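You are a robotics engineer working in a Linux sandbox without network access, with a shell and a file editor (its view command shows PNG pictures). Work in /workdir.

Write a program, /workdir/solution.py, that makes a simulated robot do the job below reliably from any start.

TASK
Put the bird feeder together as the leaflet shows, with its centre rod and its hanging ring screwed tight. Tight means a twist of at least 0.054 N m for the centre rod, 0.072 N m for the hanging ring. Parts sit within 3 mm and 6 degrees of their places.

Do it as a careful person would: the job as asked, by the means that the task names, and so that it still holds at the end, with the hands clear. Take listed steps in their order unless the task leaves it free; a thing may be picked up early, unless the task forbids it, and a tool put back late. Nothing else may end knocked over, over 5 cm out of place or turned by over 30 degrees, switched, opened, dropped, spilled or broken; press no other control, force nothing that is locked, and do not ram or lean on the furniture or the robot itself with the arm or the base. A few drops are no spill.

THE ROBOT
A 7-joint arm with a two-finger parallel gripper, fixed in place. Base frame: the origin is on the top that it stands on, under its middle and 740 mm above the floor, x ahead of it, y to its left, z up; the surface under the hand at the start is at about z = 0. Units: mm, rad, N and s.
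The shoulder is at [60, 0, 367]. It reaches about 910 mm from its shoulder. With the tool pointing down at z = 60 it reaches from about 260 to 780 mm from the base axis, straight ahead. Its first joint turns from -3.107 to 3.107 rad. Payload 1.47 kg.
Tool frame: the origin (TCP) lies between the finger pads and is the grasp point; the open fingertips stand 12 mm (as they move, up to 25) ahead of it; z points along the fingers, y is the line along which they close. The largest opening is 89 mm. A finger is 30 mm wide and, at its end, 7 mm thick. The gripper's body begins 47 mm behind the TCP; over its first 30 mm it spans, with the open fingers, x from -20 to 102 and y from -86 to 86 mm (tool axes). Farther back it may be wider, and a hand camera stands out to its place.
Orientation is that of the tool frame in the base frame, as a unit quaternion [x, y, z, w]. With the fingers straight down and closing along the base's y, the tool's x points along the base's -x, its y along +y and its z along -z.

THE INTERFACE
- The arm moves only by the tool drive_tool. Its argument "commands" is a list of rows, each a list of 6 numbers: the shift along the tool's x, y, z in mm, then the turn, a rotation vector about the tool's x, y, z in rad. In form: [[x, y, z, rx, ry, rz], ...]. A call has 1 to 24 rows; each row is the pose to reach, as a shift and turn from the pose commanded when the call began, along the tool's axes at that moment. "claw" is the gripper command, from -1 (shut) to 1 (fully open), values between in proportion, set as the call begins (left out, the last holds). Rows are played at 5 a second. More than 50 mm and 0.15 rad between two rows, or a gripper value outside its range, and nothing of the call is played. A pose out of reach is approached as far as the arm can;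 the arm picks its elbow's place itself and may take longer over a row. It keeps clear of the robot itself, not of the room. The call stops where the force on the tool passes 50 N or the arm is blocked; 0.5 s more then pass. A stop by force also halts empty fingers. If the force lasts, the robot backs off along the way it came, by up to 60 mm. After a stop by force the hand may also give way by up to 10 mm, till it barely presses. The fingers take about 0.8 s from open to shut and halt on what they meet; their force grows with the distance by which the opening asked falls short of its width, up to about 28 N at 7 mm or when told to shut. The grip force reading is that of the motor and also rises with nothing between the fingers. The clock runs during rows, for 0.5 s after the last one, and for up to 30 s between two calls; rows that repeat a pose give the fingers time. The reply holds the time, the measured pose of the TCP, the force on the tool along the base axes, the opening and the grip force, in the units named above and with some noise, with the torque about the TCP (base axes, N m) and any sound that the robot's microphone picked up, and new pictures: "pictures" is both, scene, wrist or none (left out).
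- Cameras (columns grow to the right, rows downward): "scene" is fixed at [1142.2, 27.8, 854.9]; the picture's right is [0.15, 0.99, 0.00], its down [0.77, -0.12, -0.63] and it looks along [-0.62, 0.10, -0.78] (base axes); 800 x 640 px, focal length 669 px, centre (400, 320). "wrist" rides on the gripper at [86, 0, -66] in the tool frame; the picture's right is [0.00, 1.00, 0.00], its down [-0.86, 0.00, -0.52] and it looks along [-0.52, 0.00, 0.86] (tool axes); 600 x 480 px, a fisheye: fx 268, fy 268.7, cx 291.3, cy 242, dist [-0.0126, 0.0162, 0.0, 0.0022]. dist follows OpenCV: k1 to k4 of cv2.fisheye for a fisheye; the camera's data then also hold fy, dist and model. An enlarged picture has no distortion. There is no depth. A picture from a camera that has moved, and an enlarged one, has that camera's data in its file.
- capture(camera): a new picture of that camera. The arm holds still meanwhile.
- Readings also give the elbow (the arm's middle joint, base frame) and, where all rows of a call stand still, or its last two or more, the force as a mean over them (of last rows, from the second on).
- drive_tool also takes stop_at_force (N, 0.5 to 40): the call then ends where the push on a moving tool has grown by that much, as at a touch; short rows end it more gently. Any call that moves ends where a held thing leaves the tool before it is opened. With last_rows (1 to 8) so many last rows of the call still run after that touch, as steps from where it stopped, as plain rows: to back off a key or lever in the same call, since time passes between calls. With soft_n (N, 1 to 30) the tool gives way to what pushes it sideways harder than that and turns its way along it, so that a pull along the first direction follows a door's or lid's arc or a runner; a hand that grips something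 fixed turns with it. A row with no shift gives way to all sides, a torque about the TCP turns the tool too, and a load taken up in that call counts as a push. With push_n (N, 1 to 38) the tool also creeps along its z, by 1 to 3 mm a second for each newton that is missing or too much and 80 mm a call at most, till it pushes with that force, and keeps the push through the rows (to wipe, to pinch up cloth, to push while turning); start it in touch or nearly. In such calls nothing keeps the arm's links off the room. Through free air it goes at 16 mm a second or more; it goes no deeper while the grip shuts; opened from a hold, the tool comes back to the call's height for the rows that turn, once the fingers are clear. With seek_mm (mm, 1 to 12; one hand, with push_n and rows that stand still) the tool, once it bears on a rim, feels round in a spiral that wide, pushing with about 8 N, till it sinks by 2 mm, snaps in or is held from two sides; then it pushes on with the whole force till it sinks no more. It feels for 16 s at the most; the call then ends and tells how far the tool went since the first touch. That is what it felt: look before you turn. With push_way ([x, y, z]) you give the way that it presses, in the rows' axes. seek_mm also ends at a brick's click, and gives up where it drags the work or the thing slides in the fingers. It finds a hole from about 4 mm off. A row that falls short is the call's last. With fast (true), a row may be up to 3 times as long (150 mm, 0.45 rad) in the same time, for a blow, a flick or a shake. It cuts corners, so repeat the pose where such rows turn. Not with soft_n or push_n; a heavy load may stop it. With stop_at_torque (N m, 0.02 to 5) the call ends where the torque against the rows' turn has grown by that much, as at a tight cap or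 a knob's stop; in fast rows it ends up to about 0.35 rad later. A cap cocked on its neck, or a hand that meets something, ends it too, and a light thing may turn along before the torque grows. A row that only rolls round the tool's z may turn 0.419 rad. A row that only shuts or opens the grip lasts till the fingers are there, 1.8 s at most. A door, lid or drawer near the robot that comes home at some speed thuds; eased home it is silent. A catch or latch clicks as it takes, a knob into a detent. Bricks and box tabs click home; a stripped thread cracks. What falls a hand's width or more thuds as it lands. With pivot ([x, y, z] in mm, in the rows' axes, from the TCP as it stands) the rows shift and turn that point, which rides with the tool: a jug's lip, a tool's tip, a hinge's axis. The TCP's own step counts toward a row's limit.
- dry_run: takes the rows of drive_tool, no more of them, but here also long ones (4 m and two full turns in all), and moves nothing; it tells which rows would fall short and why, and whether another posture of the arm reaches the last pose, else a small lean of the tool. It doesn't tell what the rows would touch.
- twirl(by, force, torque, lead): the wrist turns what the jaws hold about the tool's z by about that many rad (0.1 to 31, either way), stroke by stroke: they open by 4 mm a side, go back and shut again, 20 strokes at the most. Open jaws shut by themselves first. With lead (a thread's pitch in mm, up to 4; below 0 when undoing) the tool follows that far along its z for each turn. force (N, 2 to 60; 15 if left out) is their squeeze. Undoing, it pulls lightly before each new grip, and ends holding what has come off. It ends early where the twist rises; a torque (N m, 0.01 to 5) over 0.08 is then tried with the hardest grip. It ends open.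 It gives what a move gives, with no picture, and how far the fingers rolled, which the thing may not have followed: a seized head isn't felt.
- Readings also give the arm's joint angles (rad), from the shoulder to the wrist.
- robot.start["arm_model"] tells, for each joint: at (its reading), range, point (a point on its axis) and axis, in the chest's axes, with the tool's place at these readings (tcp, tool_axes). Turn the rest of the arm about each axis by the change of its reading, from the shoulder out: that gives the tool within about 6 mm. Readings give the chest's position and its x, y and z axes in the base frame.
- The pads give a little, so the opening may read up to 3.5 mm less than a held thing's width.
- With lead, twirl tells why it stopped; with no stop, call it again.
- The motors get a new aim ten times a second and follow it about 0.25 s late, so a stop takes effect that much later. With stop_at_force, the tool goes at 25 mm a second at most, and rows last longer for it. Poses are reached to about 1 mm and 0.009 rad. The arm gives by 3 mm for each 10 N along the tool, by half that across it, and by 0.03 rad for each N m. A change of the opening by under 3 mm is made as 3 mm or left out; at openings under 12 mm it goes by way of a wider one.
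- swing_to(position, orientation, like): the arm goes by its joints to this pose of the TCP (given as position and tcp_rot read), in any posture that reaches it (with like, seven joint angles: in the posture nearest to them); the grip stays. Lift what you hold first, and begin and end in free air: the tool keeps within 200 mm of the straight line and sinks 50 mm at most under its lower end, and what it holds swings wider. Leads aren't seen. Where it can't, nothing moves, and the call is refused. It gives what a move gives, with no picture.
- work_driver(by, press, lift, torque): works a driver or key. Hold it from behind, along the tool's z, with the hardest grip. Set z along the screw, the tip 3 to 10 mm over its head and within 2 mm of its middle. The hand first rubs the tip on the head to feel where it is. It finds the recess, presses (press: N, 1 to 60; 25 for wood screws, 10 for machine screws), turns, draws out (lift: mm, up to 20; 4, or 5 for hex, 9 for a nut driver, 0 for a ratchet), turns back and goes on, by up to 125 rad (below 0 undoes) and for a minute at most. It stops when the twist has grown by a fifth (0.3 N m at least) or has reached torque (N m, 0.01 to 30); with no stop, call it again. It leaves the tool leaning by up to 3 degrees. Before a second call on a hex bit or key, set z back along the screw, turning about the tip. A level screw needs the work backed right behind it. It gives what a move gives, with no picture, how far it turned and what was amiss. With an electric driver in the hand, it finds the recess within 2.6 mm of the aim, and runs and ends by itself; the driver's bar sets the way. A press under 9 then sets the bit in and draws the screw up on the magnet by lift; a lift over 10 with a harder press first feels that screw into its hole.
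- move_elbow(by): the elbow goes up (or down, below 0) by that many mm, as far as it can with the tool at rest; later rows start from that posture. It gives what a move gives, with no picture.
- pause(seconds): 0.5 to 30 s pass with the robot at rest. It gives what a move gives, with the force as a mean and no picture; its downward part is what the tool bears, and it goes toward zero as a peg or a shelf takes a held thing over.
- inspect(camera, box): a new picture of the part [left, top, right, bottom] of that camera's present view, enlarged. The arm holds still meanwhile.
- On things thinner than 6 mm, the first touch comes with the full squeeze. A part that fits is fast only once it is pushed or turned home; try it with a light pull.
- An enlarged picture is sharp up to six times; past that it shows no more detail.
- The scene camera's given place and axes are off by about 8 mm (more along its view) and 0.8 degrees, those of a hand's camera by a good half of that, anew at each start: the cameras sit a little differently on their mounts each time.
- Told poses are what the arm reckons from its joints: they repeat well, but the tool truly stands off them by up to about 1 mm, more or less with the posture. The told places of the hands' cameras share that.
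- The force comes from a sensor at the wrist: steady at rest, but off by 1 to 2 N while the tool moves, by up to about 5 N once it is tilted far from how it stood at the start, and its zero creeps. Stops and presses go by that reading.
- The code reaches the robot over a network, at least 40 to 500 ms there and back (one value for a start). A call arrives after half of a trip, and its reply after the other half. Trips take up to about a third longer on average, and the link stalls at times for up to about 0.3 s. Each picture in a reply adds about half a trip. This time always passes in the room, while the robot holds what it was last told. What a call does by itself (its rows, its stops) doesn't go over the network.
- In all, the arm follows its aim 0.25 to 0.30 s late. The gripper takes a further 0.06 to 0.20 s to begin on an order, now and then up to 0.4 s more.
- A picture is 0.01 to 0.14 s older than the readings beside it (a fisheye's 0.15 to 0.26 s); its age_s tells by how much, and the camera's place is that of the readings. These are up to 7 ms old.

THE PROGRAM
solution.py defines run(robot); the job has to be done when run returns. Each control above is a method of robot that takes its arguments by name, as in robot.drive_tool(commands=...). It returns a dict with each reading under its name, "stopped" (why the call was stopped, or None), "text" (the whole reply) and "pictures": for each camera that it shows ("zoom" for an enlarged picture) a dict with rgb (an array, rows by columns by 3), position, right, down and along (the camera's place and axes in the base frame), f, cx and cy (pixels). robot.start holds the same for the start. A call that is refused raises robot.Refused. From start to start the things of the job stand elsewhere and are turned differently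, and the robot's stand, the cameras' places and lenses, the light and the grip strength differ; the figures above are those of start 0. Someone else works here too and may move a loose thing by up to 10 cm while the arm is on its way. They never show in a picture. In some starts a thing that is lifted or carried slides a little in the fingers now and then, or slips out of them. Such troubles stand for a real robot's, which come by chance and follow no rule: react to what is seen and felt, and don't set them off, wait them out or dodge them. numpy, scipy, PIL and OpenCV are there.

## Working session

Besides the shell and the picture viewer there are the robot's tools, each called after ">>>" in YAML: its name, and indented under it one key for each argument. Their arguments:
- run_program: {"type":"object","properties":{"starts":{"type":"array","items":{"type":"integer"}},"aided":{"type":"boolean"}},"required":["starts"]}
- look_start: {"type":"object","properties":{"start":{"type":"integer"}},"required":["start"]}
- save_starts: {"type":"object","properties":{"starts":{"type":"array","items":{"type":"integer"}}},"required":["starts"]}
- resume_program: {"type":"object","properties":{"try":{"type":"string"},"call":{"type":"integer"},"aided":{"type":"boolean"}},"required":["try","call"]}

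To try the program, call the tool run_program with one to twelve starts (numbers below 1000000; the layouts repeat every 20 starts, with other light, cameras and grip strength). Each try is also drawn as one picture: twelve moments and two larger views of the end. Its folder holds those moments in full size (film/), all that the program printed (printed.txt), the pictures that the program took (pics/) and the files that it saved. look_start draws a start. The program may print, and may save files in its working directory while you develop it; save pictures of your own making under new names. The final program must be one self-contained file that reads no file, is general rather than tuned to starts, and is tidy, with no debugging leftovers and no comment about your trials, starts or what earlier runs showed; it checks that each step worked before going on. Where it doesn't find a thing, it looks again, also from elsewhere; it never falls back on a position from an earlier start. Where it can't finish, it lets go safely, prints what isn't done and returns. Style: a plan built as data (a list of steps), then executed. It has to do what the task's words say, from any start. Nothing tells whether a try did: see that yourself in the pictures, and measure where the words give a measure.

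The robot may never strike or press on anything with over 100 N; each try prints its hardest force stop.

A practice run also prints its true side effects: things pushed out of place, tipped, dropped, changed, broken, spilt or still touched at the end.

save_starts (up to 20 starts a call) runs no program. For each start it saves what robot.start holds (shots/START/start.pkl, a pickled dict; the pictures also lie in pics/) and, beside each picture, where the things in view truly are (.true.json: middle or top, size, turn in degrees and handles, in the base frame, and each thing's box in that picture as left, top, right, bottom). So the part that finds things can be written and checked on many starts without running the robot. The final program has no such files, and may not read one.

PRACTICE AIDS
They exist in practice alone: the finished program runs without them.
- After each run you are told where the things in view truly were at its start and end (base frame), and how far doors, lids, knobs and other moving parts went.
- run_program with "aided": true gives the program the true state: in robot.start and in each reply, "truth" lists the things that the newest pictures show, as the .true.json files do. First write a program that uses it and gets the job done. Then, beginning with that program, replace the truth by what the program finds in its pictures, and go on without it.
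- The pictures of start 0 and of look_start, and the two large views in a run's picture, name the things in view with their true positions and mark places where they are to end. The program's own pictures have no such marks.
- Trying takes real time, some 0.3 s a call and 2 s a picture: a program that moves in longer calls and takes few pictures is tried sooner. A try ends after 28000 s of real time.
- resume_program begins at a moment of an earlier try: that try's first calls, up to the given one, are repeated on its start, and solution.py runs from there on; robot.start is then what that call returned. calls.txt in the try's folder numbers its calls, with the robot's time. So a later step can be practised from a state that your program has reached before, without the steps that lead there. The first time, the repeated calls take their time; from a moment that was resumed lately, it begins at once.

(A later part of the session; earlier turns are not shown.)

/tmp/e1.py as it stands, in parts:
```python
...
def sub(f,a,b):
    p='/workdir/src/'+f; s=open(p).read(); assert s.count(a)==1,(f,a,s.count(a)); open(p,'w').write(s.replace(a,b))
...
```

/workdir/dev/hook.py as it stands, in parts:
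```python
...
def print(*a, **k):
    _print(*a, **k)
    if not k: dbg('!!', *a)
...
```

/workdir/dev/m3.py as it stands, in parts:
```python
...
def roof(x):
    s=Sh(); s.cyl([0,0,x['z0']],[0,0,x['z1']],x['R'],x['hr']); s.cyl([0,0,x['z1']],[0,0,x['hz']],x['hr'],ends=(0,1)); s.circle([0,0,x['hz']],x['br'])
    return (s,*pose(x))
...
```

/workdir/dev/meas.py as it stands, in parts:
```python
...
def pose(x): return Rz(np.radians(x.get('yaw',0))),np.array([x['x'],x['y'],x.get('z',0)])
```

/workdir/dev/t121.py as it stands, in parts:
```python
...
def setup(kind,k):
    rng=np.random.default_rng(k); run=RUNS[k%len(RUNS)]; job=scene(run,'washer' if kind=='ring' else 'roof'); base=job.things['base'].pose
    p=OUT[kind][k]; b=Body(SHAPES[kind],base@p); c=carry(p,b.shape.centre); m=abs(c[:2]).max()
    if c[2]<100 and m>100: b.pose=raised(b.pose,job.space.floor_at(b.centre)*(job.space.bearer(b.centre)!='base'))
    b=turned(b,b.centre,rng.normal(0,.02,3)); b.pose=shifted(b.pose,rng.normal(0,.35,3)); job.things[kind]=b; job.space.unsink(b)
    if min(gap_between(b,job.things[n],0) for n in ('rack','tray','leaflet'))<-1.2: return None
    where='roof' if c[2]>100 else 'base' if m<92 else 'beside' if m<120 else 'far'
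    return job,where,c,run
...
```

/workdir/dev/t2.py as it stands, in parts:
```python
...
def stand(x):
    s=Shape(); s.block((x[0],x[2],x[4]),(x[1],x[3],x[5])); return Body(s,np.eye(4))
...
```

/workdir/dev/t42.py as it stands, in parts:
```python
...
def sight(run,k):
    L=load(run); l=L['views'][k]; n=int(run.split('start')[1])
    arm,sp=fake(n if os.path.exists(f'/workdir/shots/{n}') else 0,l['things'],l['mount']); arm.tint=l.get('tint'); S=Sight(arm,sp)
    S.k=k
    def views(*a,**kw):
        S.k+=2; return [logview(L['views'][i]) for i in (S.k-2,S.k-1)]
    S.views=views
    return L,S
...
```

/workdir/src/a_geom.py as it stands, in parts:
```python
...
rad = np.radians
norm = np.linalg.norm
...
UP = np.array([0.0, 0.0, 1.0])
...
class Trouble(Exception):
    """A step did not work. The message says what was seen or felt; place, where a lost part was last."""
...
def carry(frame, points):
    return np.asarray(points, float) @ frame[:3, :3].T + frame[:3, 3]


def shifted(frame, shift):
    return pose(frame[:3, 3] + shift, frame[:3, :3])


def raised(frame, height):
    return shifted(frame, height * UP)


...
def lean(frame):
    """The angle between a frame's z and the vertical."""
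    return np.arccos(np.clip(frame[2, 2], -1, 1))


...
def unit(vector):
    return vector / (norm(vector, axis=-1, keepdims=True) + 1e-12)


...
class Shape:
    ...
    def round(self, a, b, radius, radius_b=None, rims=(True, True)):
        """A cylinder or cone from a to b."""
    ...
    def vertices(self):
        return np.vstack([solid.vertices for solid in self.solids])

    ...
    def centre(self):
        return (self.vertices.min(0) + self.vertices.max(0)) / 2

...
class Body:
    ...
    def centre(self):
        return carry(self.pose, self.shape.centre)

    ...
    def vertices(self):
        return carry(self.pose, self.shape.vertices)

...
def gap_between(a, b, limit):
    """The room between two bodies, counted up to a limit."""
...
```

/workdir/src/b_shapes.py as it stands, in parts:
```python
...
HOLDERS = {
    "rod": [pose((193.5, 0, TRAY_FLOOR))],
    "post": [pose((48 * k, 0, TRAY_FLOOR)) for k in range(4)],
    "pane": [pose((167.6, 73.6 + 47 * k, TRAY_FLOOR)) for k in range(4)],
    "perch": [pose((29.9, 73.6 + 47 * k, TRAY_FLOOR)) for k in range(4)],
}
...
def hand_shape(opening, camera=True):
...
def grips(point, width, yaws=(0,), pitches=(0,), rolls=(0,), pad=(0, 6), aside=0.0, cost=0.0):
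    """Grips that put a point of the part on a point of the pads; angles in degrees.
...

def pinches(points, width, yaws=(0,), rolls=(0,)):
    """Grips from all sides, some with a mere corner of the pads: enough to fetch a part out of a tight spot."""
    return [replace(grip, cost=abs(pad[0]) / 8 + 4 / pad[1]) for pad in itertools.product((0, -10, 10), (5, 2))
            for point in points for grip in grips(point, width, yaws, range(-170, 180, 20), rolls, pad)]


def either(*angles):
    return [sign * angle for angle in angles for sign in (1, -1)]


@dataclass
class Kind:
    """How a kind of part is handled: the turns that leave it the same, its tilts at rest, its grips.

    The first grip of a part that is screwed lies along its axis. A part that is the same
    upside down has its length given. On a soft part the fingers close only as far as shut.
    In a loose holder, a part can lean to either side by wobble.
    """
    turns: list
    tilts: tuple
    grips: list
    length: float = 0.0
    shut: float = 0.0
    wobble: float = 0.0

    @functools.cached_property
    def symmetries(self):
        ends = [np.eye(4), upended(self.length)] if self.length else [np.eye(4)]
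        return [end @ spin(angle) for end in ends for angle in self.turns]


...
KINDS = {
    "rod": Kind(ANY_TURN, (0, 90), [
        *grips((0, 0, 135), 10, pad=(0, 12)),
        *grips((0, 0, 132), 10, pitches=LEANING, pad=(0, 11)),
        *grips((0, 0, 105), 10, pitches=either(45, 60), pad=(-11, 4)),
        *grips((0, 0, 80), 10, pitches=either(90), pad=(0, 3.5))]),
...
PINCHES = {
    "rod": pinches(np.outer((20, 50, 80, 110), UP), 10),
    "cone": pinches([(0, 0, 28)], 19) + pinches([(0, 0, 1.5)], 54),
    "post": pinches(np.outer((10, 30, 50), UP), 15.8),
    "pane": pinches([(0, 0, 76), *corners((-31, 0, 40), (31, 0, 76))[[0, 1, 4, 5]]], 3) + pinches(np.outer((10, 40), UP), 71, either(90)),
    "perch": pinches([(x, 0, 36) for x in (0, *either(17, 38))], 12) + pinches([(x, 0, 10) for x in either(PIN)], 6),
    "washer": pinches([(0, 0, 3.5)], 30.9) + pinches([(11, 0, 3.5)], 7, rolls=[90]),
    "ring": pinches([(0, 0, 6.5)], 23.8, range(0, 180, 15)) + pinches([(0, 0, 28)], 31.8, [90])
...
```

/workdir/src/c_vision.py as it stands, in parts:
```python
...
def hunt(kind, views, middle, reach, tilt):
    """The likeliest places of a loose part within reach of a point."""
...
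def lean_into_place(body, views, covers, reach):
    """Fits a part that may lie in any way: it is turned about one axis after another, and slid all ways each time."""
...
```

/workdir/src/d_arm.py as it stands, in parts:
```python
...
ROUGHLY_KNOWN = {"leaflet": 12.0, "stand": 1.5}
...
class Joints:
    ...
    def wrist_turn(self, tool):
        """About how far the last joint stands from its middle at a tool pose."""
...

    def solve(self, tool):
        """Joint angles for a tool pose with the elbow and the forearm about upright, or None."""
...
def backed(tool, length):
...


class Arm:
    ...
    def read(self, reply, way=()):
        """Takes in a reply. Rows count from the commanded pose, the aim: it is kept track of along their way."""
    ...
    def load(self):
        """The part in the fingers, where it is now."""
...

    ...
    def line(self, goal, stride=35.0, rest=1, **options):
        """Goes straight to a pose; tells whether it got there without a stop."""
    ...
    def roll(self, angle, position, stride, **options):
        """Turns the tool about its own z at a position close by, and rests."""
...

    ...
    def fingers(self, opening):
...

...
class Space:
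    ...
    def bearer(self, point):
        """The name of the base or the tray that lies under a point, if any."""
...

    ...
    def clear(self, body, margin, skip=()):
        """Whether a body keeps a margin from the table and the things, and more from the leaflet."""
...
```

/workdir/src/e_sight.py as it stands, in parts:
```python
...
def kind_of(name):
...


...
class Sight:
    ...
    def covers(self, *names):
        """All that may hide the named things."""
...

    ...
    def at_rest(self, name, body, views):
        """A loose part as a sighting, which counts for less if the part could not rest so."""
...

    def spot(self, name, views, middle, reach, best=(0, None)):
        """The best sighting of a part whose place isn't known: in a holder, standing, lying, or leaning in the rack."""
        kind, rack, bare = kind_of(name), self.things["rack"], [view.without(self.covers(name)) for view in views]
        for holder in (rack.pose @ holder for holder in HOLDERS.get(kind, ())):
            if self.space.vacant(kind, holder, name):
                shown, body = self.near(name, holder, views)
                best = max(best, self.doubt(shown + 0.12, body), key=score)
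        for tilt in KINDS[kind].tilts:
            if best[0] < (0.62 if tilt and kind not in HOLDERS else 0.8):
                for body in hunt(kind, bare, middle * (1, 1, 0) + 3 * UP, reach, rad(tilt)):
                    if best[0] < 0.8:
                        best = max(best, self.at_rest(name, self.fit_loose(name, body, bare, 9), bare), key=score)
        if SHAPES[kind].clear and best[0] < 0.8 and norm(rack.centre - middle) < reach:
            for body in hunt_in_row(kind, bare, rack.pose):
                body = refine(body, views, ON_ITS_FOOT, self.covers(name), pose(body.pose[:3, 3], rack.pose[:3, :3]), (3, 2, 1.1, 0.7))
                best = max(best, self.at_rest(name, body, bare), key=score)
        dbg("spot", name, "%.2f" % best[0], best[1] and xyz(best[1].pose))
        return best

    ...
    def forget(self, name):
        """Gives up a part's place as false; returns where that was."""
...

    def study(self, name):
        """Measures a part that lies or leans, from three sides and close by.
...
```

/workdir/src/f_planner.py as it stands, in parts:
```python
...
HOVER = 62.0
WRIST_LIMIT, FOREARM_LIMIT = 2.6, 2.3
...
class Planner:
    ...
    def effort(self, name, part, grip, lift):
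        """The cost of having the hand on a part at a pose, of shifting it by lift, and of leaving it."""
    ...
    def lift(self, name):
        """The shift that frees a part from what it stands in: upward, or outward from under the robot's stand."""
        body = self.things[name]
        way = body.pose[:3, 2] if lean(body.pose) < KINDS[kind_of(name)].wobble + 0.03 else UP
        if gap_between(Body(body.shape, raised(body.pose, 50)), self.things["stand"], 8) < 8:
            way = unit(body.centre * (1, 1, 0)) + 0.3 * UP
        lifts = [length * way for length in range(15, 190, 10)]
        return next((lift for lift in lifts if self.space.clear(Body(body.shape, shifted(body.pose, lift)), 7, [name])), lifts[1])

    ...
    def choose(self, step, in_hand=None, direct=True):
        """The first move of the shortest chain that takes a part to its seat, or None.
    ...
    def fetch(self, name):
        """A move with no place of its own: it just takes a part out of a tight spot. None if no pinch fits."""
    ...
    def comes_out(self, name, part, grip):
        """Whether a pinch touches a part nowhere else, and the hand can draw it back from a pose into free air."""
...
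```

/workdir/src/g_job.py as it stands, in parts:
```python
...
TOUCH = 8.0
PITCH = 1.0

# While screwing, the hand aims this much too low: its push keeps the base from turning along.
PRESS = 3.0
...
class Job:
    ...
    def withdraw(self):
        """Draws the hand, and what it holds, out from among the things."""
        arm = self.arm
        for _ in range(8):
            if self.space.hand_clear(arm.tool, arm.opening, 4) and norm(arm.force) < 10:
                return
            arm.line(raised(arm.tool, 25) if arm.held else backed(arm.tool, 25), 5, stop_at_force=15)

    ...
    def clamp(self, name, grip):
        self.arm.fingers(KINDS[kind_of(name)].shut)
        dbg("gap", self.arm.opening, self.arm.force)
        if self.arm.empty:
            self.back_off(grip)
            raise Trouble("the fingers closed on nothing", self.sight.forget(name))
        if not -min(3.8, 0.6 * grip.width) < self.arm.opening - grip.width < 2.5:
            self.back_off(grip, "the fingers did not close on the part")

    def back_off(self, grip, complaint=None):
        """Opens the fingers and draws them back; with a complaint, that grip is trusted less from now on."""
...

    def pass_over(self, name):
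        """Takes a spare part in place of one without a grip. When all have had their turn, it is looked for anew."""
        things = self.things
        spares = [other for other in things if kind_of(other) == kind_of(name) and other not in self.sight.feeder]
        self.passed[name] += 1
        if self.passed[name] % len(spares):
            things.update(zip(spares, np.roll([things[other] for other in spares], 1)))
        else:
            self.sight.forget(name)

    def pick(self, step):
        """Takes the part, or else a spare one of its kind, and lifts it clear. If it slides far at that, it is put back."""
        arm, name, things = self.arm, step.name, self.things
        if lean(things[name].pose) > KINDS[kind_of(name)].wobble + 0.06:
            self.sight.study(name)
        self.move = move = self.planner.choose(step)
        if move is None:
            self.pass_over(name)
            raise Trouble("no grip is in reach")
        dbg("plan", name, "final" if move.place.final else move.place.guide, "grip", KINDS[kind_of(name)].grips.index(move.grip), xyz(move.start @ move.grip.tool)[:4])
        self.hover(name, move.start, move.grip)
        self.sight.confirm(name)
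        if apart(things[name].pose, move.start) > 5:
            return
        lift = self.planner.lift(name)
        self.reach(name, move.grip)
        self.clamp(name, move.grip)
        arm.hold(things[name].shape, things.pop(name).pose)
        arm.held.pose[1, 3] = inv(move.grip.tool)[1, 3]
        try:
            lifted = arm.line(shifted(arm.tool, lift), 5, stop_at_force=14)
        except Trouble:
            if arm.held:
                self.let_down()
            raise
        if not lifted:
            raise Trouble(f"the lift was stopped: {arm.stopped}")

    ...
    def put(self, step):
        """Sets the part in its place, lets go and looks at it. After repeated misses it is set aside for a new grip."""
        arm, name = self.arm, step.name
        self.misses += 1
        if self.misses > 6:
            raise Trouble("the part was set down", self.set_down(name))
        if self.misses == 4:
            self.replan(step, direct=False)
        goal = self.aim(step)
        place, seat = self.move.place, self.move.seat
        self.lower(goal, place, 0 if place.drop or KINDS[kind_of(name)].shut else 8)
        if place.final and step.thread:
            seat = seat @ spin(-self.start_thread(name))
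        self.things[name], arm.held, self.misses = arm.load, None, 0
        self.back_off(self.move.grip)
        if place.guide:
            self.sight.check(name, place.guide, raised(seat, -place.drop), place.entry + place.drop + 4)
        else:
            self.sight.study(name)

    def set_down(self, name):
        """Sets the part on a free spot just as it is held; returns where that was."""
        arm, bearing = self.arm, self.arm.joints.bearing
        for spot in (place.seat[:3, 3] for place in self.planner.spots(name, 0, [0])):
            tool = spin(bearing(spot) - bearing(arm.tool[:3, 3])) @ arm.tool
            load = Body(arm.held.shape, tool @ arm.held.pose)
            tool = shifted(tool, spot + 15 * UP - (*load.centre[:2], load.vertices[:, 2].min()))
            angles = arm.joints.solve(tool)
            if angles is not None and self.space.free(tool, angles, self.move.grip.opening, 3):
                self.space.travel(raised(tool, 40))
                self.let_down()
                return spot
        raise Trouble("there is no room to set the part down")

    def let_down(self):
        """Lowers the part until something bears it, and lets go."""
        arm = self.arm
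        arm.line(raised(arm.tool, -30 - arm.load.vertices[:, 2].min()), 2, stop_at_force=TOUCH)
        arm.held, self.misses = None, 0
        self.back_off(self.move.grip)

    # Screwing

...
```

```bash
cd /workdir; cat > /tmp/e2.py <<'EOF'
exec(open('/tmp/e1.py').read().split("sub('d_arm.py'")[0])
sub('b_shapes.py','''itertools.product((0, -10, 10), (5, 2))
            for point in points for grip in grips(point, width, yaws, range(-170, 180, 20), rolls, pad)]''','''itertools.product((0, *either(5, 10)), (5, 2))
            for point in points for grip in grips(point, width, yaws, range(-175, 180, 10), rolls, pad)]''')
sub('b_shapes.py','''pinches([(0, 0, 3.5)], 30.9) + pinches([(11, 0, 3.5)], 7, rolls=[90])''','''pinches([(0, 0, 5.5)], 30.9) + pinches([(12, 0, 3.5)], 7, rolls=[90])''')
s=open('/workdir/src/b_shapes.py').read()
e='''def either(*angles):
    return [sign * angle for angle in angles for sign in (1, -1)]


'''
s=s.replace(e,'').replace('def pinches(',e+'def pinches(')
open('/workdir/src/b_shapes.py','w').write(s)
EOF
python3 /tmp/e2.py; cd dev; export OMP_NUM_THREADS=1; time timeout 550 python3 t121.py washer "range(80)"
```

```text
roof {'final': 12, 'pinch 7': 1}
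base {None: 13, 'pinch 31': 3, 'final': 2, 'pinch 7': 1}
beside {'final': 12, None: 11, 'pinch 31': 3, 'pinch 7': 1}
far {'final': 12, None: 2}
1 025_start41 base [-56.  57.  21.] 139 None 7.1 None
4 025_start44 base [ 64. -57.  13.] 3 None 5.3 None
8 025_start49 beside [-54.  97.   3.] 177 None 3.2 None
23 025_start45 base [-56.  66.  18.] 153 None 4.9 None
24 025_start46 beside [  44. -104.    3.] 178 None 3.2 None
28 025_start31 base [-66. -48.  21.] 137 None 6.5 None
29 025_start52 beside [   6. -114.    3.] 0 None 2.9 None
32 026_start76 beside [  41. -107.    3.] 179 None 3.3 None
33 026_start77 base [ 51. -66.  26.] 164 None 6.2 None
34 025_start58 beside [-98.  65.   3.] 1 None 3.2 None
35 026_start79 far [-130.  -51.    3.] 178 None 2.9 None
36 029_start140 beside [   1. -110.    3.] 1 None 3.4 None
38 034_start162 base [-59.  19.  25.] 166 None 5.5 None
39 025_start23 base [-86. -67.  15.] 57 None 5.6 None
42 025_start46 base [-56.  91.   3.] 179 None 3.3 None
43 026_start68 beside [-106.   20.    3.] 1 None 3.2 None
44 025_start49 beside [-110.  -23.    3.] 178 None 3.0 None
49 025_start34 beside [-109.  -19.    3.] 178 None 3.3 None
52 025_start58 base [-70. -91.   3.] 1 None 3.3 None
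53 026_start79 beside [ -26. -107.    3.] 1 None 3.0 None
54 029_start140 base [-66.  33.  24.] 169 None 5.8 None
55 025_start41 base [-54. -14.  11.] 4 None 5.3 None
61 026_start68 far [-120.  -40.    3.] 1 None 3.1 None
68 026_start76 base [-68. -70.  11.] 148 None 3.3 None
71 026_start79 beside [ 69. -94.   3.] 1 None 3.0 None
72 029_start140 base [-90.  66.  11.] 148 None 3.5 None
slowest [6.2, 6.5, 7.1, 9.3, 10.7]
pinch costs Counter({1.4: 2, 3.2: 2, 0.8: 2, 2.6: 2, 2.0: 1})
real	1m19.996s
user	2m36.251s
sys	0m0.286s
```

```bash
cd /workdir/dev; export OMP_NUM_THREADS=1; cat > t123.py <<'EOF'
from t121 import *
def blockers(job,name,body,m):
    out=[]
    if body.vertices[:,2].min()<m: out.append('table')
    return out+[n for n,o in job.things.items() if n!=name and gap_between(body,o,m+ROUGHLY_KNOWN.get(n,0))<m+ROUGHLY_KNOWN.get(n,0)]
kind=sys.argv[1]
for k in eval(sys.argv[2]):
    job,where,c,run=setup(kind,k); b=job.things[kind]; P=job.planner; lift=P.lift(kind); C=collections.Counter(); best=[]
    for g in PINCHES[kind]:
        for s in KINDS[kind].symmetries:
            t=b.pose@s@g.tool
            if t[2,2]>-.45 or abs(job.arm.joints.wrist_turn(t))>WRIST_LIMIT: continue
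            h=Body(hand_shape(round(g.opening)),t)
            if h.vertices[:,2].min()<.7: continue
            bl=blockers(job,kind,h,.7)
            if bl: C[' '.join(kind_of(x) for x in bl)]+=1
            else: C['free, effort %s'%np.isfinite(P.effort(kind,b.pose@s,g,lift))]+=1
    print(k,c.round(),'gaps',{n:round(gap_between(b,job.things[n],60)) for n in ('base','tray','rack','leaflet')},'lift',lift,C.most_common(5),[x for x in C.items() if 'free' in x[0]])
EOF
python3 t123.py washer "[8,24,29,32,34,35,36,42,43,44,53,61,71]"
```

```text
8 [-54.  97.   3.] gaps {'base': 2, 'tray': 60, 'rack': 60, 'leaflet': 39} lift [ 0.  0. 65.] [('base post pane pane perch frame roof', 114), ('leaflet base perch', 72), ('base post pane perch frame roof', 60), ('leaflet base', 38), ('base perch roof', 37)] []
24 [  44. -104.    3.] gaps {'base': -1, 'tray': 11, 'rack': 60, 'leaflet': 60} lift [ 0.  0. 65.] [('tray base post pane pane perch frame roof', 109), ('tray base post pane perch frame roof', 71), ('tray base perch roof', 47), ('tray base perch', 38), ('base perch', 29)] [('free, effort False', 4)]
29 [   6. -114.    3.] gaps {'base': 7, 'tray': 2, 'rack': 60, 'leaflet': 60} lift [ 0.03  0.2  25.  ] [('tray base perch roof', 86), ('tray base pane perch roof', 54), ('tray base perch', 47), ('tray base post pane perch roof', 44), ('tray base pane perch frame roof', 44)] [('free, effort False', 1)]
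32 [  41. -107.    3.] gaps {'base': 1, 'tray': 47, 'rack': 60, 'leaflet': 59} lift [ 0.  0. 65.] [('base post pane pane perch frame roof', 68), ('base perch roof', 59), ('base post pane perch frame roof', 54), ('base post perch frame roof', 30), ('base perch frame roof', 30)] [('free, effort False', 4)]
34 [-98.  65.   3.] gaps {'base': 8, 'tray': 60, 'rack': 60, 'leaflet': 60} lift [-0.38  0.   15.  ] [('base post pane pane perch frame roof', 77), ('base perch roof', 60), ('base', 57), ('base post pane perch frame roof', 44), ('base post frame roof', 32)] [('free, effort False', 1)]
35 [-130.  -51.    3.] gaps {'base': 23, 'tray': 60, 'rack': 60, 'leaflet': 13} lift [ 0.  0. 25.] [('leaflet', 226), ('leaflet roof', 93), ('leaflet perch', 58), ('leaflet perch roof', 49), ('leaflet frame roof', 32)] []
36 [   1. -110.    3.] gaps {'base': 4, 'tray': 22, 'rack': 60, 'leaflet': 60} lift [-0.31  1.22 54.99] [('base post pane perch frame roof', 129), ('base perch roof', 49), ('base pane perch frame roof', 45), ('base perch', 37), ('base post pane pane perch frame roof', 35)] [('free, effort False', 2)]
42 [-56.  91.   3.] gaps {'base': -1, 'tray': 60, 'rack': 60, 'leaflet': 60} lift [ 0.  0. 65.] [('base post pane pane perch frame roof', 97), ('base post pane pane frame roof', 68), ('base post pane perch frame roof', 68), ('base perch', 68), ('base perch roof', 55)] []
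43 [-106.   20.    3.] gaps {'base': 1, 'tray': 60, 'rack': 60, 'leaflet': 28} lift [ 0.88 -0.32 64.99] [('leaflet base post pane perch frame roof', 75), ('leaflet base pane perch frame roof', 58), ('leaflet base perch roof', 46), ('base post pane pane perch frame roof', 39), ('leaflet base perch', 36)] []
44 [-110.  -23.    3.] gaps {'base': 3, 'tray': 0, 'rack': 60, 'leaflet': 60} lift [ 0.  0. 55.] [('tray base post pane perch frame roof', 98), ('tray base perch', 69), ('tray base perch roof', 67), ('tray base', 36), ('tray base pane perch frame roof', 35)] [('free, effort False', 4)]
53 [ -26. -107.    3.] gaps {'base': 1, 'tray': 0, 'rack': 60, 'leaflet': 60} lift [-1.05 -0.15 64.99] [('tray base post pane pane perch frame roof', 144), ('tray base post pane perch frame roof', 77), ('tray base pane perch frame roof', 75), ('tray base perch roof', 64), ('tray base perch', 60)] []
61 [-120.  -40.    3.] gaps {'base': 14, 'tray': 60, 'rack': 60, 'leaflet': 20} lift [-0.32  0.17 15.  ] [('leaflet', 90), ('leaflet base post perch roof', 69), ('leaflet base perch roof', 60), ('leaflet roof', 53), ('leaflet base perch', 36)] []
71 [ 69. -94.   3.] gaps {'base': 4, 'tray': 8, 'rack': 60, 'leaflet': 60} lift [ 0.36 -0.03 35.  ] [('tray base post pane pane perch frame roof', 79), ('tray base post pane pane frame roof', 50), ('tray base', 40), ('tray base post pane perch frame roof', 39), ('tray base perch roof', 39)] [('free, effort False', 3)]
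```

```bash
cd /workdir; cat > /tmp/e2.py <<'EOF'
exec(open('/tmp/e1.py').read().split("sub('d_arm.py'")[0])
sub('f_planner.py','''        """The shift that frees a part from what it stands in: upward, or outward from under the robot's stand."""
        body = self.things[name]
        way = body.pose[:3, 2] if lean(body.pose) < KINDS[kind_of(name)].wobble + 0.03 else UP
''','''        """The shift that frees a part from what it stands in: upward, or outward from the feeder or the robot's stand."""
        body, base = self.things[name], self.things["base"]
        way = body.pose[:3, 2] if lean(body.pose) < KINDS[kind_of(name)].wobble + 0.03 else UP
        if self.space.bearer(body.centre) is None and gap_between(body, base, 15) < 15:
            way = UP + 0.35 * unit((body.centre - base.centre) * (1, 1, 0))
''')
EOF
python3 /tmp/e2.py; cd dev; export OMP_NUM_THREADS=1; time timeout 550 python3 t121.py washer "range(80)"
```

```text
roof {'final': 12, 'pinch 7': 1}
base {None: 13, 'pinch 31': 3, 'final': 2, 'pinch 7': 1}
beside {'final': 12, None: 11, 'pinch 31': 3, 'pinch 7': 1}
far {'final': 12, None: 2}
1 025_start41 base [-56.  57.  21.] 139 None 6.5 None
4 025_start44 base [ 64. -57.  13.] 3 None 4.6 None
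8 025_start49 beside [-54.  97.   3.] 177 None 2.6 None
23 025_start45 base [-56.  66.  18.] 153 None 4.3 None
24 025_start46 beside [  44. -104.    3.] 178 None 2.8 None
28 025_start31 base [-66. -48.  21.] 137 None 5.8 None
29 025_start52 beside [   6. -114.    3.] 0 None 2.6 None
32 026_start76 beside [  41. -107.    3.] 179 None 2.8 None
33 026_start77 base [ 51. -66.  26.] 164 None 5.5 None
34 025_start58 beside [-98.  65.   3.] 1 None 2.8 None
35 026_start79 far [-130.  -51.    3.] 178 None 2.6 None
36 029_start140 beside [   1. -110.    3.] 1 None 2.9 None
38 034_start162 base [-59.  19.  25.] 166 None 4.8 None
39 025_start23 base [-86. -67.  15.] 57 None 4.8 None
42 025_start46 base [-56.  91.   3.] 179 None 2.9 None
43 026_start68 beside [-106.   20.    3.] 1 None 2.8 None
44 025_start49 beside [-110.  -23.    3.] 178 None 2.6 None
49 025_start34 beside [-109.  -19.    3.] 178 None 2.8 None
52 025_start58 base [-70. -91.   3.] 1 None 2.8 None
53 026_start79 beside [ -26. -107.    3.] 1 None 2.6 None
54 029_start140 base [-66.  33.  24.] 169 None 5.1 None
55 025_start41 base [-54. -14.  11.] 4 None 4.6 None
61 026_start68 far [-120.  -40.    3.] 1 None 2.8 None
68 026_start76 base [-68. -70.  11.] 148 None 2.9 None
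71 026_start79 beside [ 69. -94.   3.] 1 None 2.7 None
72 029_start140 base [-90.  66.  11.] 148 None 3.1 None
slowest [5.5, 5.8, 6.5, 8.2, 8.5]
pinch costs Counter({0.8: 3, 2.6: 3, 3.2: 1, 1.4: 1, 2.0: 1})
real	1m9.109s
user	2m14.880s
sys	0m0.353s
```

```bash
cd /workdir; diff -r src_v14 src
```

```text
diff -r src_v14/b_shapes.py src/b_shapes.py
244a245,250
> def pinches(points, width, yaws=(0,), rolls=(0,)):
>     """Grips from all sides, some with a mere corner of the pads: enough to fetch a part out of a tight spot."""
>     return [replace(grip, cost=abs(pad[0]) / 8 + 4 / pad[1]) for pad in itertools.product((0, *either(5, 10)), (5, 2))
>             for point in points for grip in grips(point, width, yaws, range(-175, 180, 10), rolls, pad)]
> 
> 
299c305,307
<     "washer": Kind(ANY_TURN, (0,), grips((0, 0, 5), 30.9, pitches=(0, *LEANING), pad=(9.5, 2.6)), length=7, shut=28),
---
>     "washer": Kind(ANY_TURN, (0, 90), [
>         *grips((0, 0, 5), 30.9, pitches=(0, *LEANING), pad=(9.5, 2.6)),
>         *grips((0, 0, 3.5), 30.9, pitches=either(50, 58), pad=(0, 3), cost=4)], length=7, shut=28),
306a315,325
> }
> 
> PINCHES = {
>     "rod": pinches(np.outer((20, 50, 80, 110), UP), 10),
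>     "cone": pinches([(0, 0, 28)], 19) + pinches([(0, 0, 1.5)], 54),
>     "post": pinches(np.outer((10, 30, 50), UP), 15.8),
>     "pane": pinches([(0, 0, 76), *corners((-31, 0, 40), (31, 0, 76))[[0, 1, 4, 5]]], 3) + pinches(np.outer((10, 40), UP), 71, either(90)),
>     "perch": pinches([(x, 0, 36) for x in (0, *either(17, 38))], 12) + pinches([(x, 0, 10) for x in either(PIN)], 6),
>     "washer": pinches([(0, 0, 5.5)], 30.9) + pinches([(12, 0, 3.5)], 7, rolls=[90]),
>     "ring": pinches([(0, 0, 6.5)], 23.8, range(0, 180, 15)) + pinches([(0, 0, 28)], 31.8, [90])
>     + pinches((0, 0, 28) + 13.1 * around((0, 1, 0), 8), 5.6),
diff -r src_v14/f_planner.py src/f_planner.py
30,31c30,31
<     place: Place
<     seat: np.ndarray
---
>     place: Place = None
>     seat: np.ndarray = None
79,80c79,80
<         """The shift that frees a part from what it stands in: upward, or outward from under the robot's stand."""
<         body = self.things[name]
---
>         """The shift that frees a part from what it stands in: upward, or outward from the feeder or the robot's stand."""
>         body, base = self.things[name], self.things["base"]
81a82,83
>         if self.space.bearer(body.centre) is None and gap_between(body, base, 15) < 15:
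>             way = UP + 0.35 * unit((body.centre - base.centre) * (1, 1, 0))
96c98
<         room = np.min([body.distance(points + 7 * UP) for body in self.space.others(name, "rack", "tray")], 0)
---
>         room = np.min([body.distance(points + 7 * UP) for body in self.space.others(name, "tray")], 0)
157a160,176
> 
>     def fetch(self, name):
>         """A move with no place of its own: it just takes a part out of a tight spot. None if no pinch fits."""
>         body, lift, best = self.things[name], self.lift(name), (np.inf, None)
>         for grip in sorted(PINCHES.get(kind_of(name), ()), key=lambda grip: grip.cost):
>             if grip.cost + 0.5 < best[0]:
>                 cost, start = self.cheapest(name, body.pose, grip, lift)
>                 if grip.cost + cost < best[0] and self.comes_out(name, shifted(start, lift), grip):
>                     best = grip.cost + cost, Move(grip, start)
>         return best[1]
> 
>     def comes_out(self, name, part, grip):
>         """Whether a pinch touches a part nowhere else, and the hand can draw it back from a pose into free air."""
>         hand, shape, tool = hand_shape(round(grip.width + 1.5)), SHAPES[kind_of(name)], part @ grip.tool
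>         ways = [(backed(tool, length), margin) for length, margin in ((20, 0), (40, 1), (HOVER, 4))]
>         return gap_between(Body(hand, tool), Body(shape, part), 0) >= 0 and all(
>             self.space.clear(body, margin, [name]) for at, margin in ways for body in (Body(hand, at), Body(shape, at @ inv(grip.tool))))
```

```bash
cd /workdir/dev; export OMP_NUM_THREADS=1; cat > t124.py <<'EOF'
from t121 import *
from t123b import blockers
kind=sys.argv[1]
for k in eval(sys.argv[2]):
    job,where,c,run=setup(kind,k); b=job.things[kind]; P=job.planner; lift=P.lift(kind); J=job.arm.joints
    print(k,c.round(),'lift',lift, 'reach',norm(b.centre[:2]).round())
    for g in PINCHES[kind]:
        for s in KINDS[kind].symmetries:
            t=b.pose@s@g.tool
            if t[2,2]>-.45 or abs(J.wrist_turn(t))>WRIST_LIMIT: continue
            h=Body(hand_shape(round(g.opening)),t)
            if h.vertices[:,2].min()<.7 or not job.space.clear(h,.7,[kind]): continue
            W,w=g.opening,g.width
            checks=[('lift',shifted(t,lift),w,3),('hover',backed(t,HOVER),W,5),('shut',t,w,.7),('b15',backed(t,15),W,2),('b35',backed(t,35),W,2)]+[('l%d'%L,shifted(t,L*unit(lift)),w,2) for L in np.arange(12,norm(lift),20)]
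            bad=[(n,blockers(job,kind,Body(hand_shape(round(o)),at),m)) for n,at,o,m in checks]
            q=J.solve(t)
            print('   tilt %.0f cost %.1f'%(np.degrees(np.arccos(-t[2,2])),g.cost),[x for x in bad if x[1]],q, P.effort(kind,b.pose@s,g,lift), P.comes_out(kind,shifted(b.pose@s,lift),g))
EOF
cat > t123b.py <<'EOF'
from t121 import *
def blockers(job,name,body,m):
    out=[]
    if body.vertices[:,2].min()<m: out.append('table')
    return out+[n for n,o in job.things.items() if n!=name and gap_between(body,o,m+ROUGHLY_KNOWN.get(n,0))<m+ROUGHLY_KNOWN.get(n,0)]
EOF
python3 t124.py washer "[24,29,32,34,36,44,71]"
```

```text
24 [  44. -104.    3.] lift [10.62 -6.1  35.  ] reach 691.0
   tilt 16 cost 2.0 [('shut', ['table', 'base'])] [-0.14  1.19  0.06  1.03  0.15  1.14  0.61] inf True
   tilt 16 cost 2.0 [('shut', ['table'])] [-0.11  1.24  0.04  0.93  0.11  1.22  0.4 ] inf True
   tilt 26 cost 2.6 [('shut', ['table'])] None inf True
   tilt 56 cost 3.2 [] None inf True
29 [   6. -114.    3.] lift [ 6.94 -5.33 25.  ] reach 677.0
   tilt 35 cost 3.2 [] None inf True
32 [  41. -107.    3.] lift [-1.48 -8.62 25.  ] reach 498.0
   tilt 16 cost 2.0 [('shut', ['table'])] [-0.44  0.63  0.12  2.16  0.34  0.53  0.76] inf True
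   tilt 26 cost 2.6 [('shut', ['table'])] [-0.62  0.62  0.25  2.23  0.74  0.46 -2.32] inf True
   tilt 26 cost 2.6 [('shut', ['table'])] [-0.57  0.65  0.19  2.15  0.58  0.6  -2.41] inf True
   tilt 36 cost 3.2 [('hover', ['leaflet'])] [-0.64  0.71  0.18  2.06  0.67  0.77 -2.54] inf True
34 [-98.  65.   3.] lift [-5.25  0.08 15.  ] reach 463.0
   tilt 26 cost 2.6 [('shut', ['table', 'base'])] [-0.    0.66  0.03  2.71 -0.06 -0.68 -0.08] inf True
36 [   1. -110.    3.] lift [ 3.91 -3.51 15.  ] reach 587.0
   tilt 14 cost 2.0 [('shut', ['table'])] [-0.15  0.84  0.05  1.71  0.13  0.81  0.5 ] inf True
   tilt 44 cost 3.2 [] [-0.26  1.32  0.08  0.87  0.25  1.65  0.43] inf True
44 [-110.  -23.    3.] lift [-5.06 -7.14 25.  ] reach 356.0
   tilt 16 cost 2.6 [('shut', ['base']), ('l12', ['base'])] [-0.04  0.39 -0.01  2.65  1.8   0.25  0.45] inf True
   tilt 36 cost 3.2 [('shut', ['base'])] [-0.42  0.41  0.03  2.7   1.82  0.61  0.08] inf True
   tilt 36 cost 3.2 [('shut', ['base'])] None inf True
   tilt 46 cost 3.2 [('shut', ['base'])] None inf True
71 [ 69. -94.   3.] lift [ 8.58 -1.72 25.  ] reach 699.0
   tilt 15 cost 2.0 [('shut', ['table'])] [-0.1   1.26  0.04  0.9   0.12  1.21  0.56] inf True
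   tilt 45 cost 3.2 [] None inf True
   tilt 45 cost 3.2 [] None inf True
```

```bash
cd /workdir; cat > /tmp/e2.py <<'EOF'
exec(open('/tmp/e1.py').read().split("sub('d_arm.py'")[0])
sub('b_shapes.py','''pinches([(0, 0, 5.5)], 30.9)''','''pinches([(0, 0, 6.2)], 30.9)''')
EOF
python3 /tmp/e2.py; cd dev; export OMP_NUM_THREADS=1; (time timeout 550 python3 t121.py washer "range(80)") 2>&1 | grep -v None\ [0-9]; (time timeout 400 python3 t121.py ring "range(60)") 2>&1
```

```text
roof {'final': 12, 'pinch 7': 1}
base {None: 12, 'pinch 31': 4, 'final': 2, 'pinch 7': 1}
beside {'final': 12, None: 8, 'pinch 31': 6, 'pinch 7': 1}
far {'final': 12, None: 2}
slowest [4.6, 4.8, 5.3, 7.0, 7.4]
pinch costs Counter({2.0: 8, 0.8: 3, 3.2: 1, 1.4: 1})

real	0m56.982s
user	1m51.656s
sys	0m0.315s
roof {'final': 1}
base {None: 2}
beside {'lay': 8, None: 7, 'pinch 24': 4, 'final': 4, 'pinch 32': 2}
far {'lay': 6, 'pinch 24': 4, 'stand': 11, 'pinch 32': 1}
2 034_start162 base [74. 87.  9.] 104 None 2.0 None
7 026_start68 beside [  59. -103.    8.] 108 None 2.2 None
19 025_start41 beside [106. -58.   8.] 107 None 2.2 None
33 026_start77 beside [-92. 105.   9.] 103 None 2.2 None
35 026_start79 beside [  5. 108.   9.] 103 None 2.0 None
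39 025_start23 beside [112.  -2.   8.] 108 None 2.2 None
44 025_start49 base [-90.  88.   8.] 105 None 2.2 None
54 029_start140 beside [-103.   58.    8.] 108 None 2.3 None
58 025_start44 beside [ 98. -82.   8.] 108 None 2.0 None
slowest [2.2, 2.3, 2.3, 2.3, 2.6]
pinch costs Counter({2.6: 4, 2.0: 3, 0.8: 2, 1.4: 1, 3.2: 1})

real	0m41.119s
user	1m20.362s
sys	0m0.204s
```

```bash
cd /workdir/dev; export OMP_NUM_THREADS=1; python3 t123.py ring "[2,7,19,33,35,39,44,54,58]" | cut -c1-420; python3 t124.py ring "[2,7,19,33,35,39,44,54,58]" | cut -c1-200 | awk 'BEGIN{n=0} /^[0-9]/{n=0; print; next} {if(n++<5) print}'
```

```text
2 [74. 87.  9.] gaps {'base': -1, 'tray': 60, 'rack': 60, 'leaflet': 60} lift [ 9.33 -7.94 35.  ] [('base perch', 53), ('base post pane pane frame roof', 50), ('base post pane perch frame roof', 34), ('base perch roof', 30), ('base post frame roof', 30)] []
7 [  59. -103.    8.] gaps {'base': 0, 'tray': 17, 'rack': 60, 'leaflet': 60} lift [ 8.41 -2.4  25.  ] [('base', 68), ('base roof', 23), ('base rod post post pane pane pane perch frame roof washer', 22), ('base frame roof', 13), ('base post pane pane perch frame roof', 12)] [('free, effort False', 2)]
19 [106. -58.   8.] gaps {'base': 4, 'tray': 60, 'rack': 60, 'leaflet': 60} lift [ 5.1   1.24 15.  ] [('base post perch frame roof', 92), ('base perch', 83), ('base post pane pane perch frame roof', 64), ('base post pane perch frame roof', 43), ('base', 20)] [('free, effort False', 2)]
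33 [-92. 105.   9.] gaps {'base': 8, 'tray': 60, 'rack': 60, 'leaflet': 44} lift [-5.24  0.27 15.  ] [('free, effort False', 22), ('leaflet', 21), ('pane frame roof', 18), ('frame roof', 15), ('post pane frame roof', 14)] [('free, effort False', 22), ('free, effort True', 1)]
35 [  5. 108.   9.] gaps {'base': 1, 'tray': 60, 'rack': 60, 'leaflet': 60} lift [-5.51  6.8  25.  ] [('base post pane perch frame roof', 38), ('base perch', 33), ('base', 32), ('base perch roof', 23), ('base perch frame roof', 13)] [('free, effort False', 5)]
39 [112.  -2.   8.] gaps {'base': 5, 'tray': 60, 'rack': 60, 'leaflet': 60} lift [ 3.93  3.48 15.  ] [('base post pane pane perch frame roof', 114), ('base post pane perch frame roof', 80), ('base pane perch frame roof', 70), ('base perch roof', 60), ('base post perch', 34)] []
44 [-90.  88.   8.] gaps {'base': 3, 'tray': 23, 'rack': 60, 'leaflet': 36} lift [-5.25  0.19 15.  ] [('leaflet base', 77), ('base post pane pane perch frame roof', 68), ('base post pane pane frame roof', 62), ('base', 38), ('base frame', 26)] [('free, effort False', 5)]
54 [-103.   58.    8.] gaps {'base': 0, 'tray': 60, 'rack': 60, 'leaflet': 60} lift [-8.29 -2.79 25.  ] [('base post pane pane perch frame roof', 112), ('base perch', 52), ('base post pane perch frame roof', 50), ('base post pane pane perch frame roof washer', 42), ('base perch frame roof', 36)] [('free, effort False', 1)]
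58 [ 98. -82.   8.] gaps {'base': 4, 'tray': 6, 'rack': 60, 'leaflet': 60} lift [ 5.25  0.19 15.  ] [('tray base', 71), ('tray base perch', 62), ('tray base post pane pane frame roof', 46), ('tray base post frame', 42), ('base post pane pane frame roof', 38)] []
2 [74. 87.  9.] lift [ 9.33 -7.94 35.  ] reach 598.0
7 [  59. -103.    8.] lift [ 8.41 -2.4  25.  ] reach 667.0
   tilt 23 cost 2.0 [('shut', ['table'])] None inf True
   tilt 43 cost 2.6 [('shut', ['table']), ('b15', ['tray'])] None inf True
19 [106. -58.   8.] lift [ 5.1   1.24 15.  ] reach 697.0
   tilt 19 cost 3.2 [('lift', ['roof']), ('b15', ['perch 4'])] [ 0.19  1.39 -0.04  0.62 -0.11  1.43 -2.15] inf False
   tilt 19 cost 3.2 [('lift', ['roof']), ('b15', ['perch 4'])] [ 0.19  1.39 -0.04  0.62 -0.11  1.43  0.99] inf False
33 [-92. 105.   9.] lift [-5.24  0.27 15.  ] reach 377.0
   tilt 28 cost 0.8 [] [ 0.43  0.41 -0.32  2.67  2.68  0.46 -2.59] inf False
   tilt 28 cost 2.0 [] [ 0.42  0.4  -0.32  2.68  2.67  0.45 -2.6 ] inf False
   tilt 20 cost 2.0 [] [-0.31  0.42  0.29  2.6  -2.28  0.28  2.12] 2.6886197698078274 False
   tilt 29 cost 2.0 [] [-0.23  0.4   0.28  2.68 -2.66  0.47  2.56] inf False
   tilt 39 cost 2.0 [] [ 0.29  0.97 -0.    2.88  0.26 -1.34  0.03] inf False
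35 [  5. 108.   9.] lift [-5.51  6.8  25.  ] reach 524.0
   tilt 37 cost 3.2 [] [ 0.    0.55  0.23  2.37 -2.5   0.49  2.1 ] inf True
   tilt 45 cost 3.2 [] [ 0.41  0.91 -0.05  2.59  0.25 -1.12 -0.37] inf True
   tilt 54 cost 3.2 [] [ 0.28  1.08 -0.    2.54  0.11 -1.42 -0.4 ] inf True
   tilt 63 cost 3.2 [('hover', ['leaflet'])] None inf True
   tilt 21 cost 3.2 [('b15', ['roof'])] [ 0.6   0.58 -0.31  2.31 -0.74  0.3   0.63] inf True
39 [112.  -2.   8.] lift [ 3.93  3.48 15.  ] reach 679.0
44 [-90.  88.   8.] lift [-5.25  0.19 15.  ] reach 302.0
   tilt 4 cost 1.4 [('lift', ['roof']), ('hover', ['roof']), ('b15', ['base', 'roof']), ('b35', ['roof'])] [ 0.29  0.38  0.02  3.01 -0.01 -0.32  1.39] inf True
   tilt 4 cost 2.6 [('lift', ['roof']), ('hover', ['roof']), ('b15', ['base', 'roof']), ('b35', ['roof'])] [ 0.29  0.36  0.02  3.02 -0.01 -0.31  1.39] inf True
   tilt 11 cost 2.6 [] None inf True
   tilt 4 cost 2.0 [('lift', ['roof']), ('hover', ['roof']), ('b35', ['roof'])] [ 0.31  0.38  0.02  3.01 -0.01 -0.33  1.41] inf True
   tilt 4 cost 3.2 [('lift', ['roof']), ('hover', ['roof']), ('b35', ['roof'])] [ 0.31  0.36  0.02  3.02 -0.01 -0.31  1.41] inf True
54 [-103.   58.    8.] lift [-8.29 -2.79 25.  ] reach 394.0
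   tilt 28 cost 3.2 [('shut', ['base']), ('b15', ['perch 3'])] [-0.27  0.41  0.1   2.58  1.55  0.43 -1.12] inf False
58 [ 98. -82.   8.] lift [ 5.25  0.19 15.  ] reach 678.0
```

```bash
cd /workdir; cat > /tmp/e2.py <<'EOF'
exec(open('/tmp/e1.py').read().split("sub('d_arm.py'")[0])
# soft parts
sub('b_shapes.py','''    upside down has its length given. On a soft part the fingers close only as far as shut.
''','''    upside down has its length given. On a soft part the fingers close only a little under its width.
''')
sub('b_shapes.py','''    shut: float = 0.0
''','''    soft: bool = False
''')
sub('b_shapes.py','''length=7, shut=28)''','''length=7, soft=True)''')
sub('g_job.py','''self.arm.fingers(KINDS[kind_of(name)].shut)''','''self.arm.fingers(grip.width - SQUEEZE if KINDS[kind_of(name)].soft else 0)''')
sub('g_job.py','''KINDS[kind_of(name)].shut else 8''','''KINDS[kind_of(name)].soft else 8''')
sub('g_job.py','''PITCH = 1.0
''','''PITCH = 1.0
SQUEEZE = 2.9
''')
# fetch
sub('g_job.py','''            arm.line(raised(arm.tool, 25) if arm.held else backed(arm.tool, 25), 5, stop_at_force=15)''',
'''            arm.line(raised(arm.tool, 25) if arm.held and self.move.place else backed(arm.tool, 25), 5, stop_at_force=15)''')
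sub('g_job.py','''    def pass_over(self, name):
        """Takes a spare part in place of one without a grip. When all have had their turn, it is looked for anew."""
        things = self.things
        spares = [other for other in things if kind_of(other) == kind_of(name) and other not in self.sight.feeder]
        self.passed[name] += 1
        if self.passed[name] % len(spares):
            things.update(zip(spares, np.roll([things[other] for other in spares], 1)))
        else:
            self.sight.forget(name)

    def pick(self, step):
        """Takes the part, or else a spare one of its kind, and lifts it clear. If it slides far at that, it is put back."""
        arm, name, things = self.arm, step.name, self.things
        if lean(things[name].pose) > KINDS[kind_of(name)].wobble + 0.06:
            self.sight.study(name)
        self.move = move = self.planner.choose(step)
        if move is None:
            self.pass_over(name)
            raise Trouble("no grip is in reach")
        dbg("plan", name, "final" if move.place.final else move.place.guide, "grip", KINDS[kind_of(name)].grips.index(move.grip), xyz(move.start @ move.grip.tool)[:4])
''','''    def pass_over(self, name, loose):
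        """Takes a spare part in place of one without a grip.

        When all have had their turn, a loose one is fetched out by any pinch that fits, or else looked for anew.
        """
        things = self.things
        spares = [other for other in things if kind_of(other) == kind_of(name) and other not in self.sight.feeder]
        self.passed[name] += 1
        move = loose and self.passed[name] >= len(spares) and self.planner.fetch(name)
        if move:
            return move
        if self.passed[name] % len(spares):
            things.update(zip(spares, np.roll([things[other] for other in spares], 1)))
        else:
            self.sight.forget(name)
        raise Trouble("no grip is in reach")

    def pick(self, step):
        """Takes the part, or else a spare one of its kind, and lifts it clear. If it slides far at that, it is put back."""
        arm, name, things = self.arm, step.name, self.things
        askew = lean(things[name].pose) > KINDS[kind_of(name)].wobble + 0.06
        if askew:
            self.sight.study(name)
        self.move = move = self.planner.choose(step) or self.pass_over(name, askew or kind_of(name) not in HOLDERS)
        dbg("plan", name, "pinch" if not move.place else "final" if move.place.final else move.place.guide, "grip", move.grip.width, move.grip.cost, xyz(move.start @ move.grip.tool))
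''')
sub('g_job.py','''        if self.misses > 6:
            raise Trouble("the part was set down", self.set_down(name))
''','''        if self.misses > 6 or not self.move.place:
            self.set_down(name)
            return self.sight.study(name)
''')
sub('g_job.py','''just as it is held; returns where that was."""''','''just as it is held."""''')
sub('g_job.py','''                self.let_down()
                return spot
''','''                return self.let_down(name)
''')
sub('g_job.py','''    def let_down(self):''','''    def let_down(self, name):''')
sub('g_job.py','''        arm.held, self.misses = None, 0
        self.back_off(self.move.grip)

    # Screwing''','''        self.things[name], arm.held, self.misses = arm.load, None, 0
        self.back_off(self.move.grip)

    # Screwing''')
EOF
python3 /tmp/e2.py; grep -n "let_down" src/*.py
```

```text
src/g_job.py:119:                self.let_down()
src/g_job.py:239:                return self.let_down(name)
src/g_job.py:242:    def let_down(self, name):
src/g_job.py:359:                self.let_down()
```

```bash
cd /workdir; cat > /tmp/e2.py <<'EOF'
exec(open('/tmp/e1.py').read().split("sub('d_arm.py'")[0])
sub('g_job.py','''            self.set_down(name)
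            return self.sight.study(name)
''','''            self.things[name] = self.set_down(name)
            return self.sight.study(name)
''')
sub('g_job.py','''just as it is held."""''','''just as it is held; returns it as it was let go."""''')
sub('g_job.py','''return self.let_down(name)''','''return self.let_down()''')
sub('g_job.py','''    def let_down(self, name):
        """Lowers the part until something bears it, and lets go."""''','''    def let_down(self):
        """Lowers the part until something bears it, and lets go; returns it as it was then."""''')
sub('g_job.py','''        self.things[name], arm.held, self.misses = arm.load, None, 0
        self.back_off(self.move.grip)

    # Screwing''','''        load, arm.held, self.misses = arm.load, None, 0
        self.back_off(self.move.grip)
        return load

    # Screwing''')
sub('e_sight.py','''in a holder, standing, lying, or leaning in the rack."""''','''in a holder, standing, lying, in the rack or on the roof."""''')
sub('e_sight.py','''        dbg("spot", name,''','''        if "roof" in self.feeder and norm(self.things["roof"].centre - middle) < reach:
            for tilt, height in itertools.product(rad(KINDS[kind].tilts), (7, 16)):
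                for body in hunt(kind, views, carry(self.things["roof"].pose, height * UP), 68, tilt):
                    if best[0] < 0.8:
                        best = max(best, self.at_rest(name, lean_into_place(body, views, self.covers(name), 9), views), key=score)
        dbg("spot", name,''')
EOF
python3 /tmp/e2.py; for r in 034_start171 034_start180 034_start181 034_start183 034_start184 034_start186 034_start188 034_start193 034_start162 034_start189; do python3 - <<EOF
import pickle,numpy as np
st=pickle.load(open('/workdir/runs/$r/state_roof.pkl','rb'))
print('$r',st['call'],{n:st['things'][n][:3,3].round().tolist() for n in ('base','tray','washer','ring')}, open('/workdir/runs/$r/calls.txt').read().split('\n')[st['call']-1])
EOF
done
```

```text
034_start171 453 {'base': [559.0, 55.0, 0.0], 'tray': [705.0, -158.0, 0.0], 'washer': [849.0, -233.0, 0.0], 'ring': [688.0, -290.0, 4.0]} 453 930.0 s inspect
034_start180 457 {'base': [505.0, 41.0, 0.0], 'tray': [713.0, -143.0, 0.0], 'washer': [757.0, -219.0, 4.0], 'ring': [696.0, -275.0, 4.0]} 457 1080.8 s inspect
034_start181 568 {'base': [577.0, 39.0, 0.0], 'tray': [771.0, -154.0, 0.0], 'washer': [818.0, -229.0, 4.0], 'ring': [760.0, -288.0, 4.0]} 568 1237.3 s inspect
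034_start183 456 {'base': [571.0, 107.0, 0.0], 'tray': [773.0, -71.0, 0.0], 'washer': [812.0, -147.0, 4.0], 'ring': [747.0, -198.0, 4.0]} 456 918.9 s inspect
034_start184 450 {'base': [550.0, 33.0, 0.0], 'tray': [702.0, -158.0, 0.0], 'washer': [828.0, -256.0, 0.0], 'ring': [690.0, -287.0, 4.0]} 450 1007.8 s inspect
034_start186 478 {'base': [594.0, 36.0, 0.0], 'tray': [773.0, -157.0, 0.0], 'washer': [819.0, -230.0, 4.0], 'ring': [761.0, -288.0, 4.0]} 478 971.0 s inspect
034_start188 528 {'base': [553.0, 11.0, 0.0], 'tray': [777.0, -143.0, 0.0], 'washer': [828.0, -218.0, 4.0], 'ring': [772.0, -278.0, 4.0]} 528 1109.3 s inspect
034_start193 476 {'base': [411.0, 71.0, 0.0], 'tray': [271.0, -145.0, 0.0], 'washer': [198.0, -197.0, 4.0], 'ring': [136.0, -142.0, 4.0]} 476 1016.2 s inspect
034_start162 449 {'base': [348.0, -337.0, 0.0], 'tray': [93.0, -316.0, 0.0], 'washer': [8.0, -295.0, 4.0], 'ring': [10.0, -212.0, 4.0]} 449 974.2 s inspect
034_start189 616 {'base': [420.0, 65.0, 0.0], 'tray': [269.0, -146.0, 0.0], 'washer': [196.0, -194.0, 4.0], 'ring': [136.0, -135.0, 4.0]} 616 1379.3 s inspect
```

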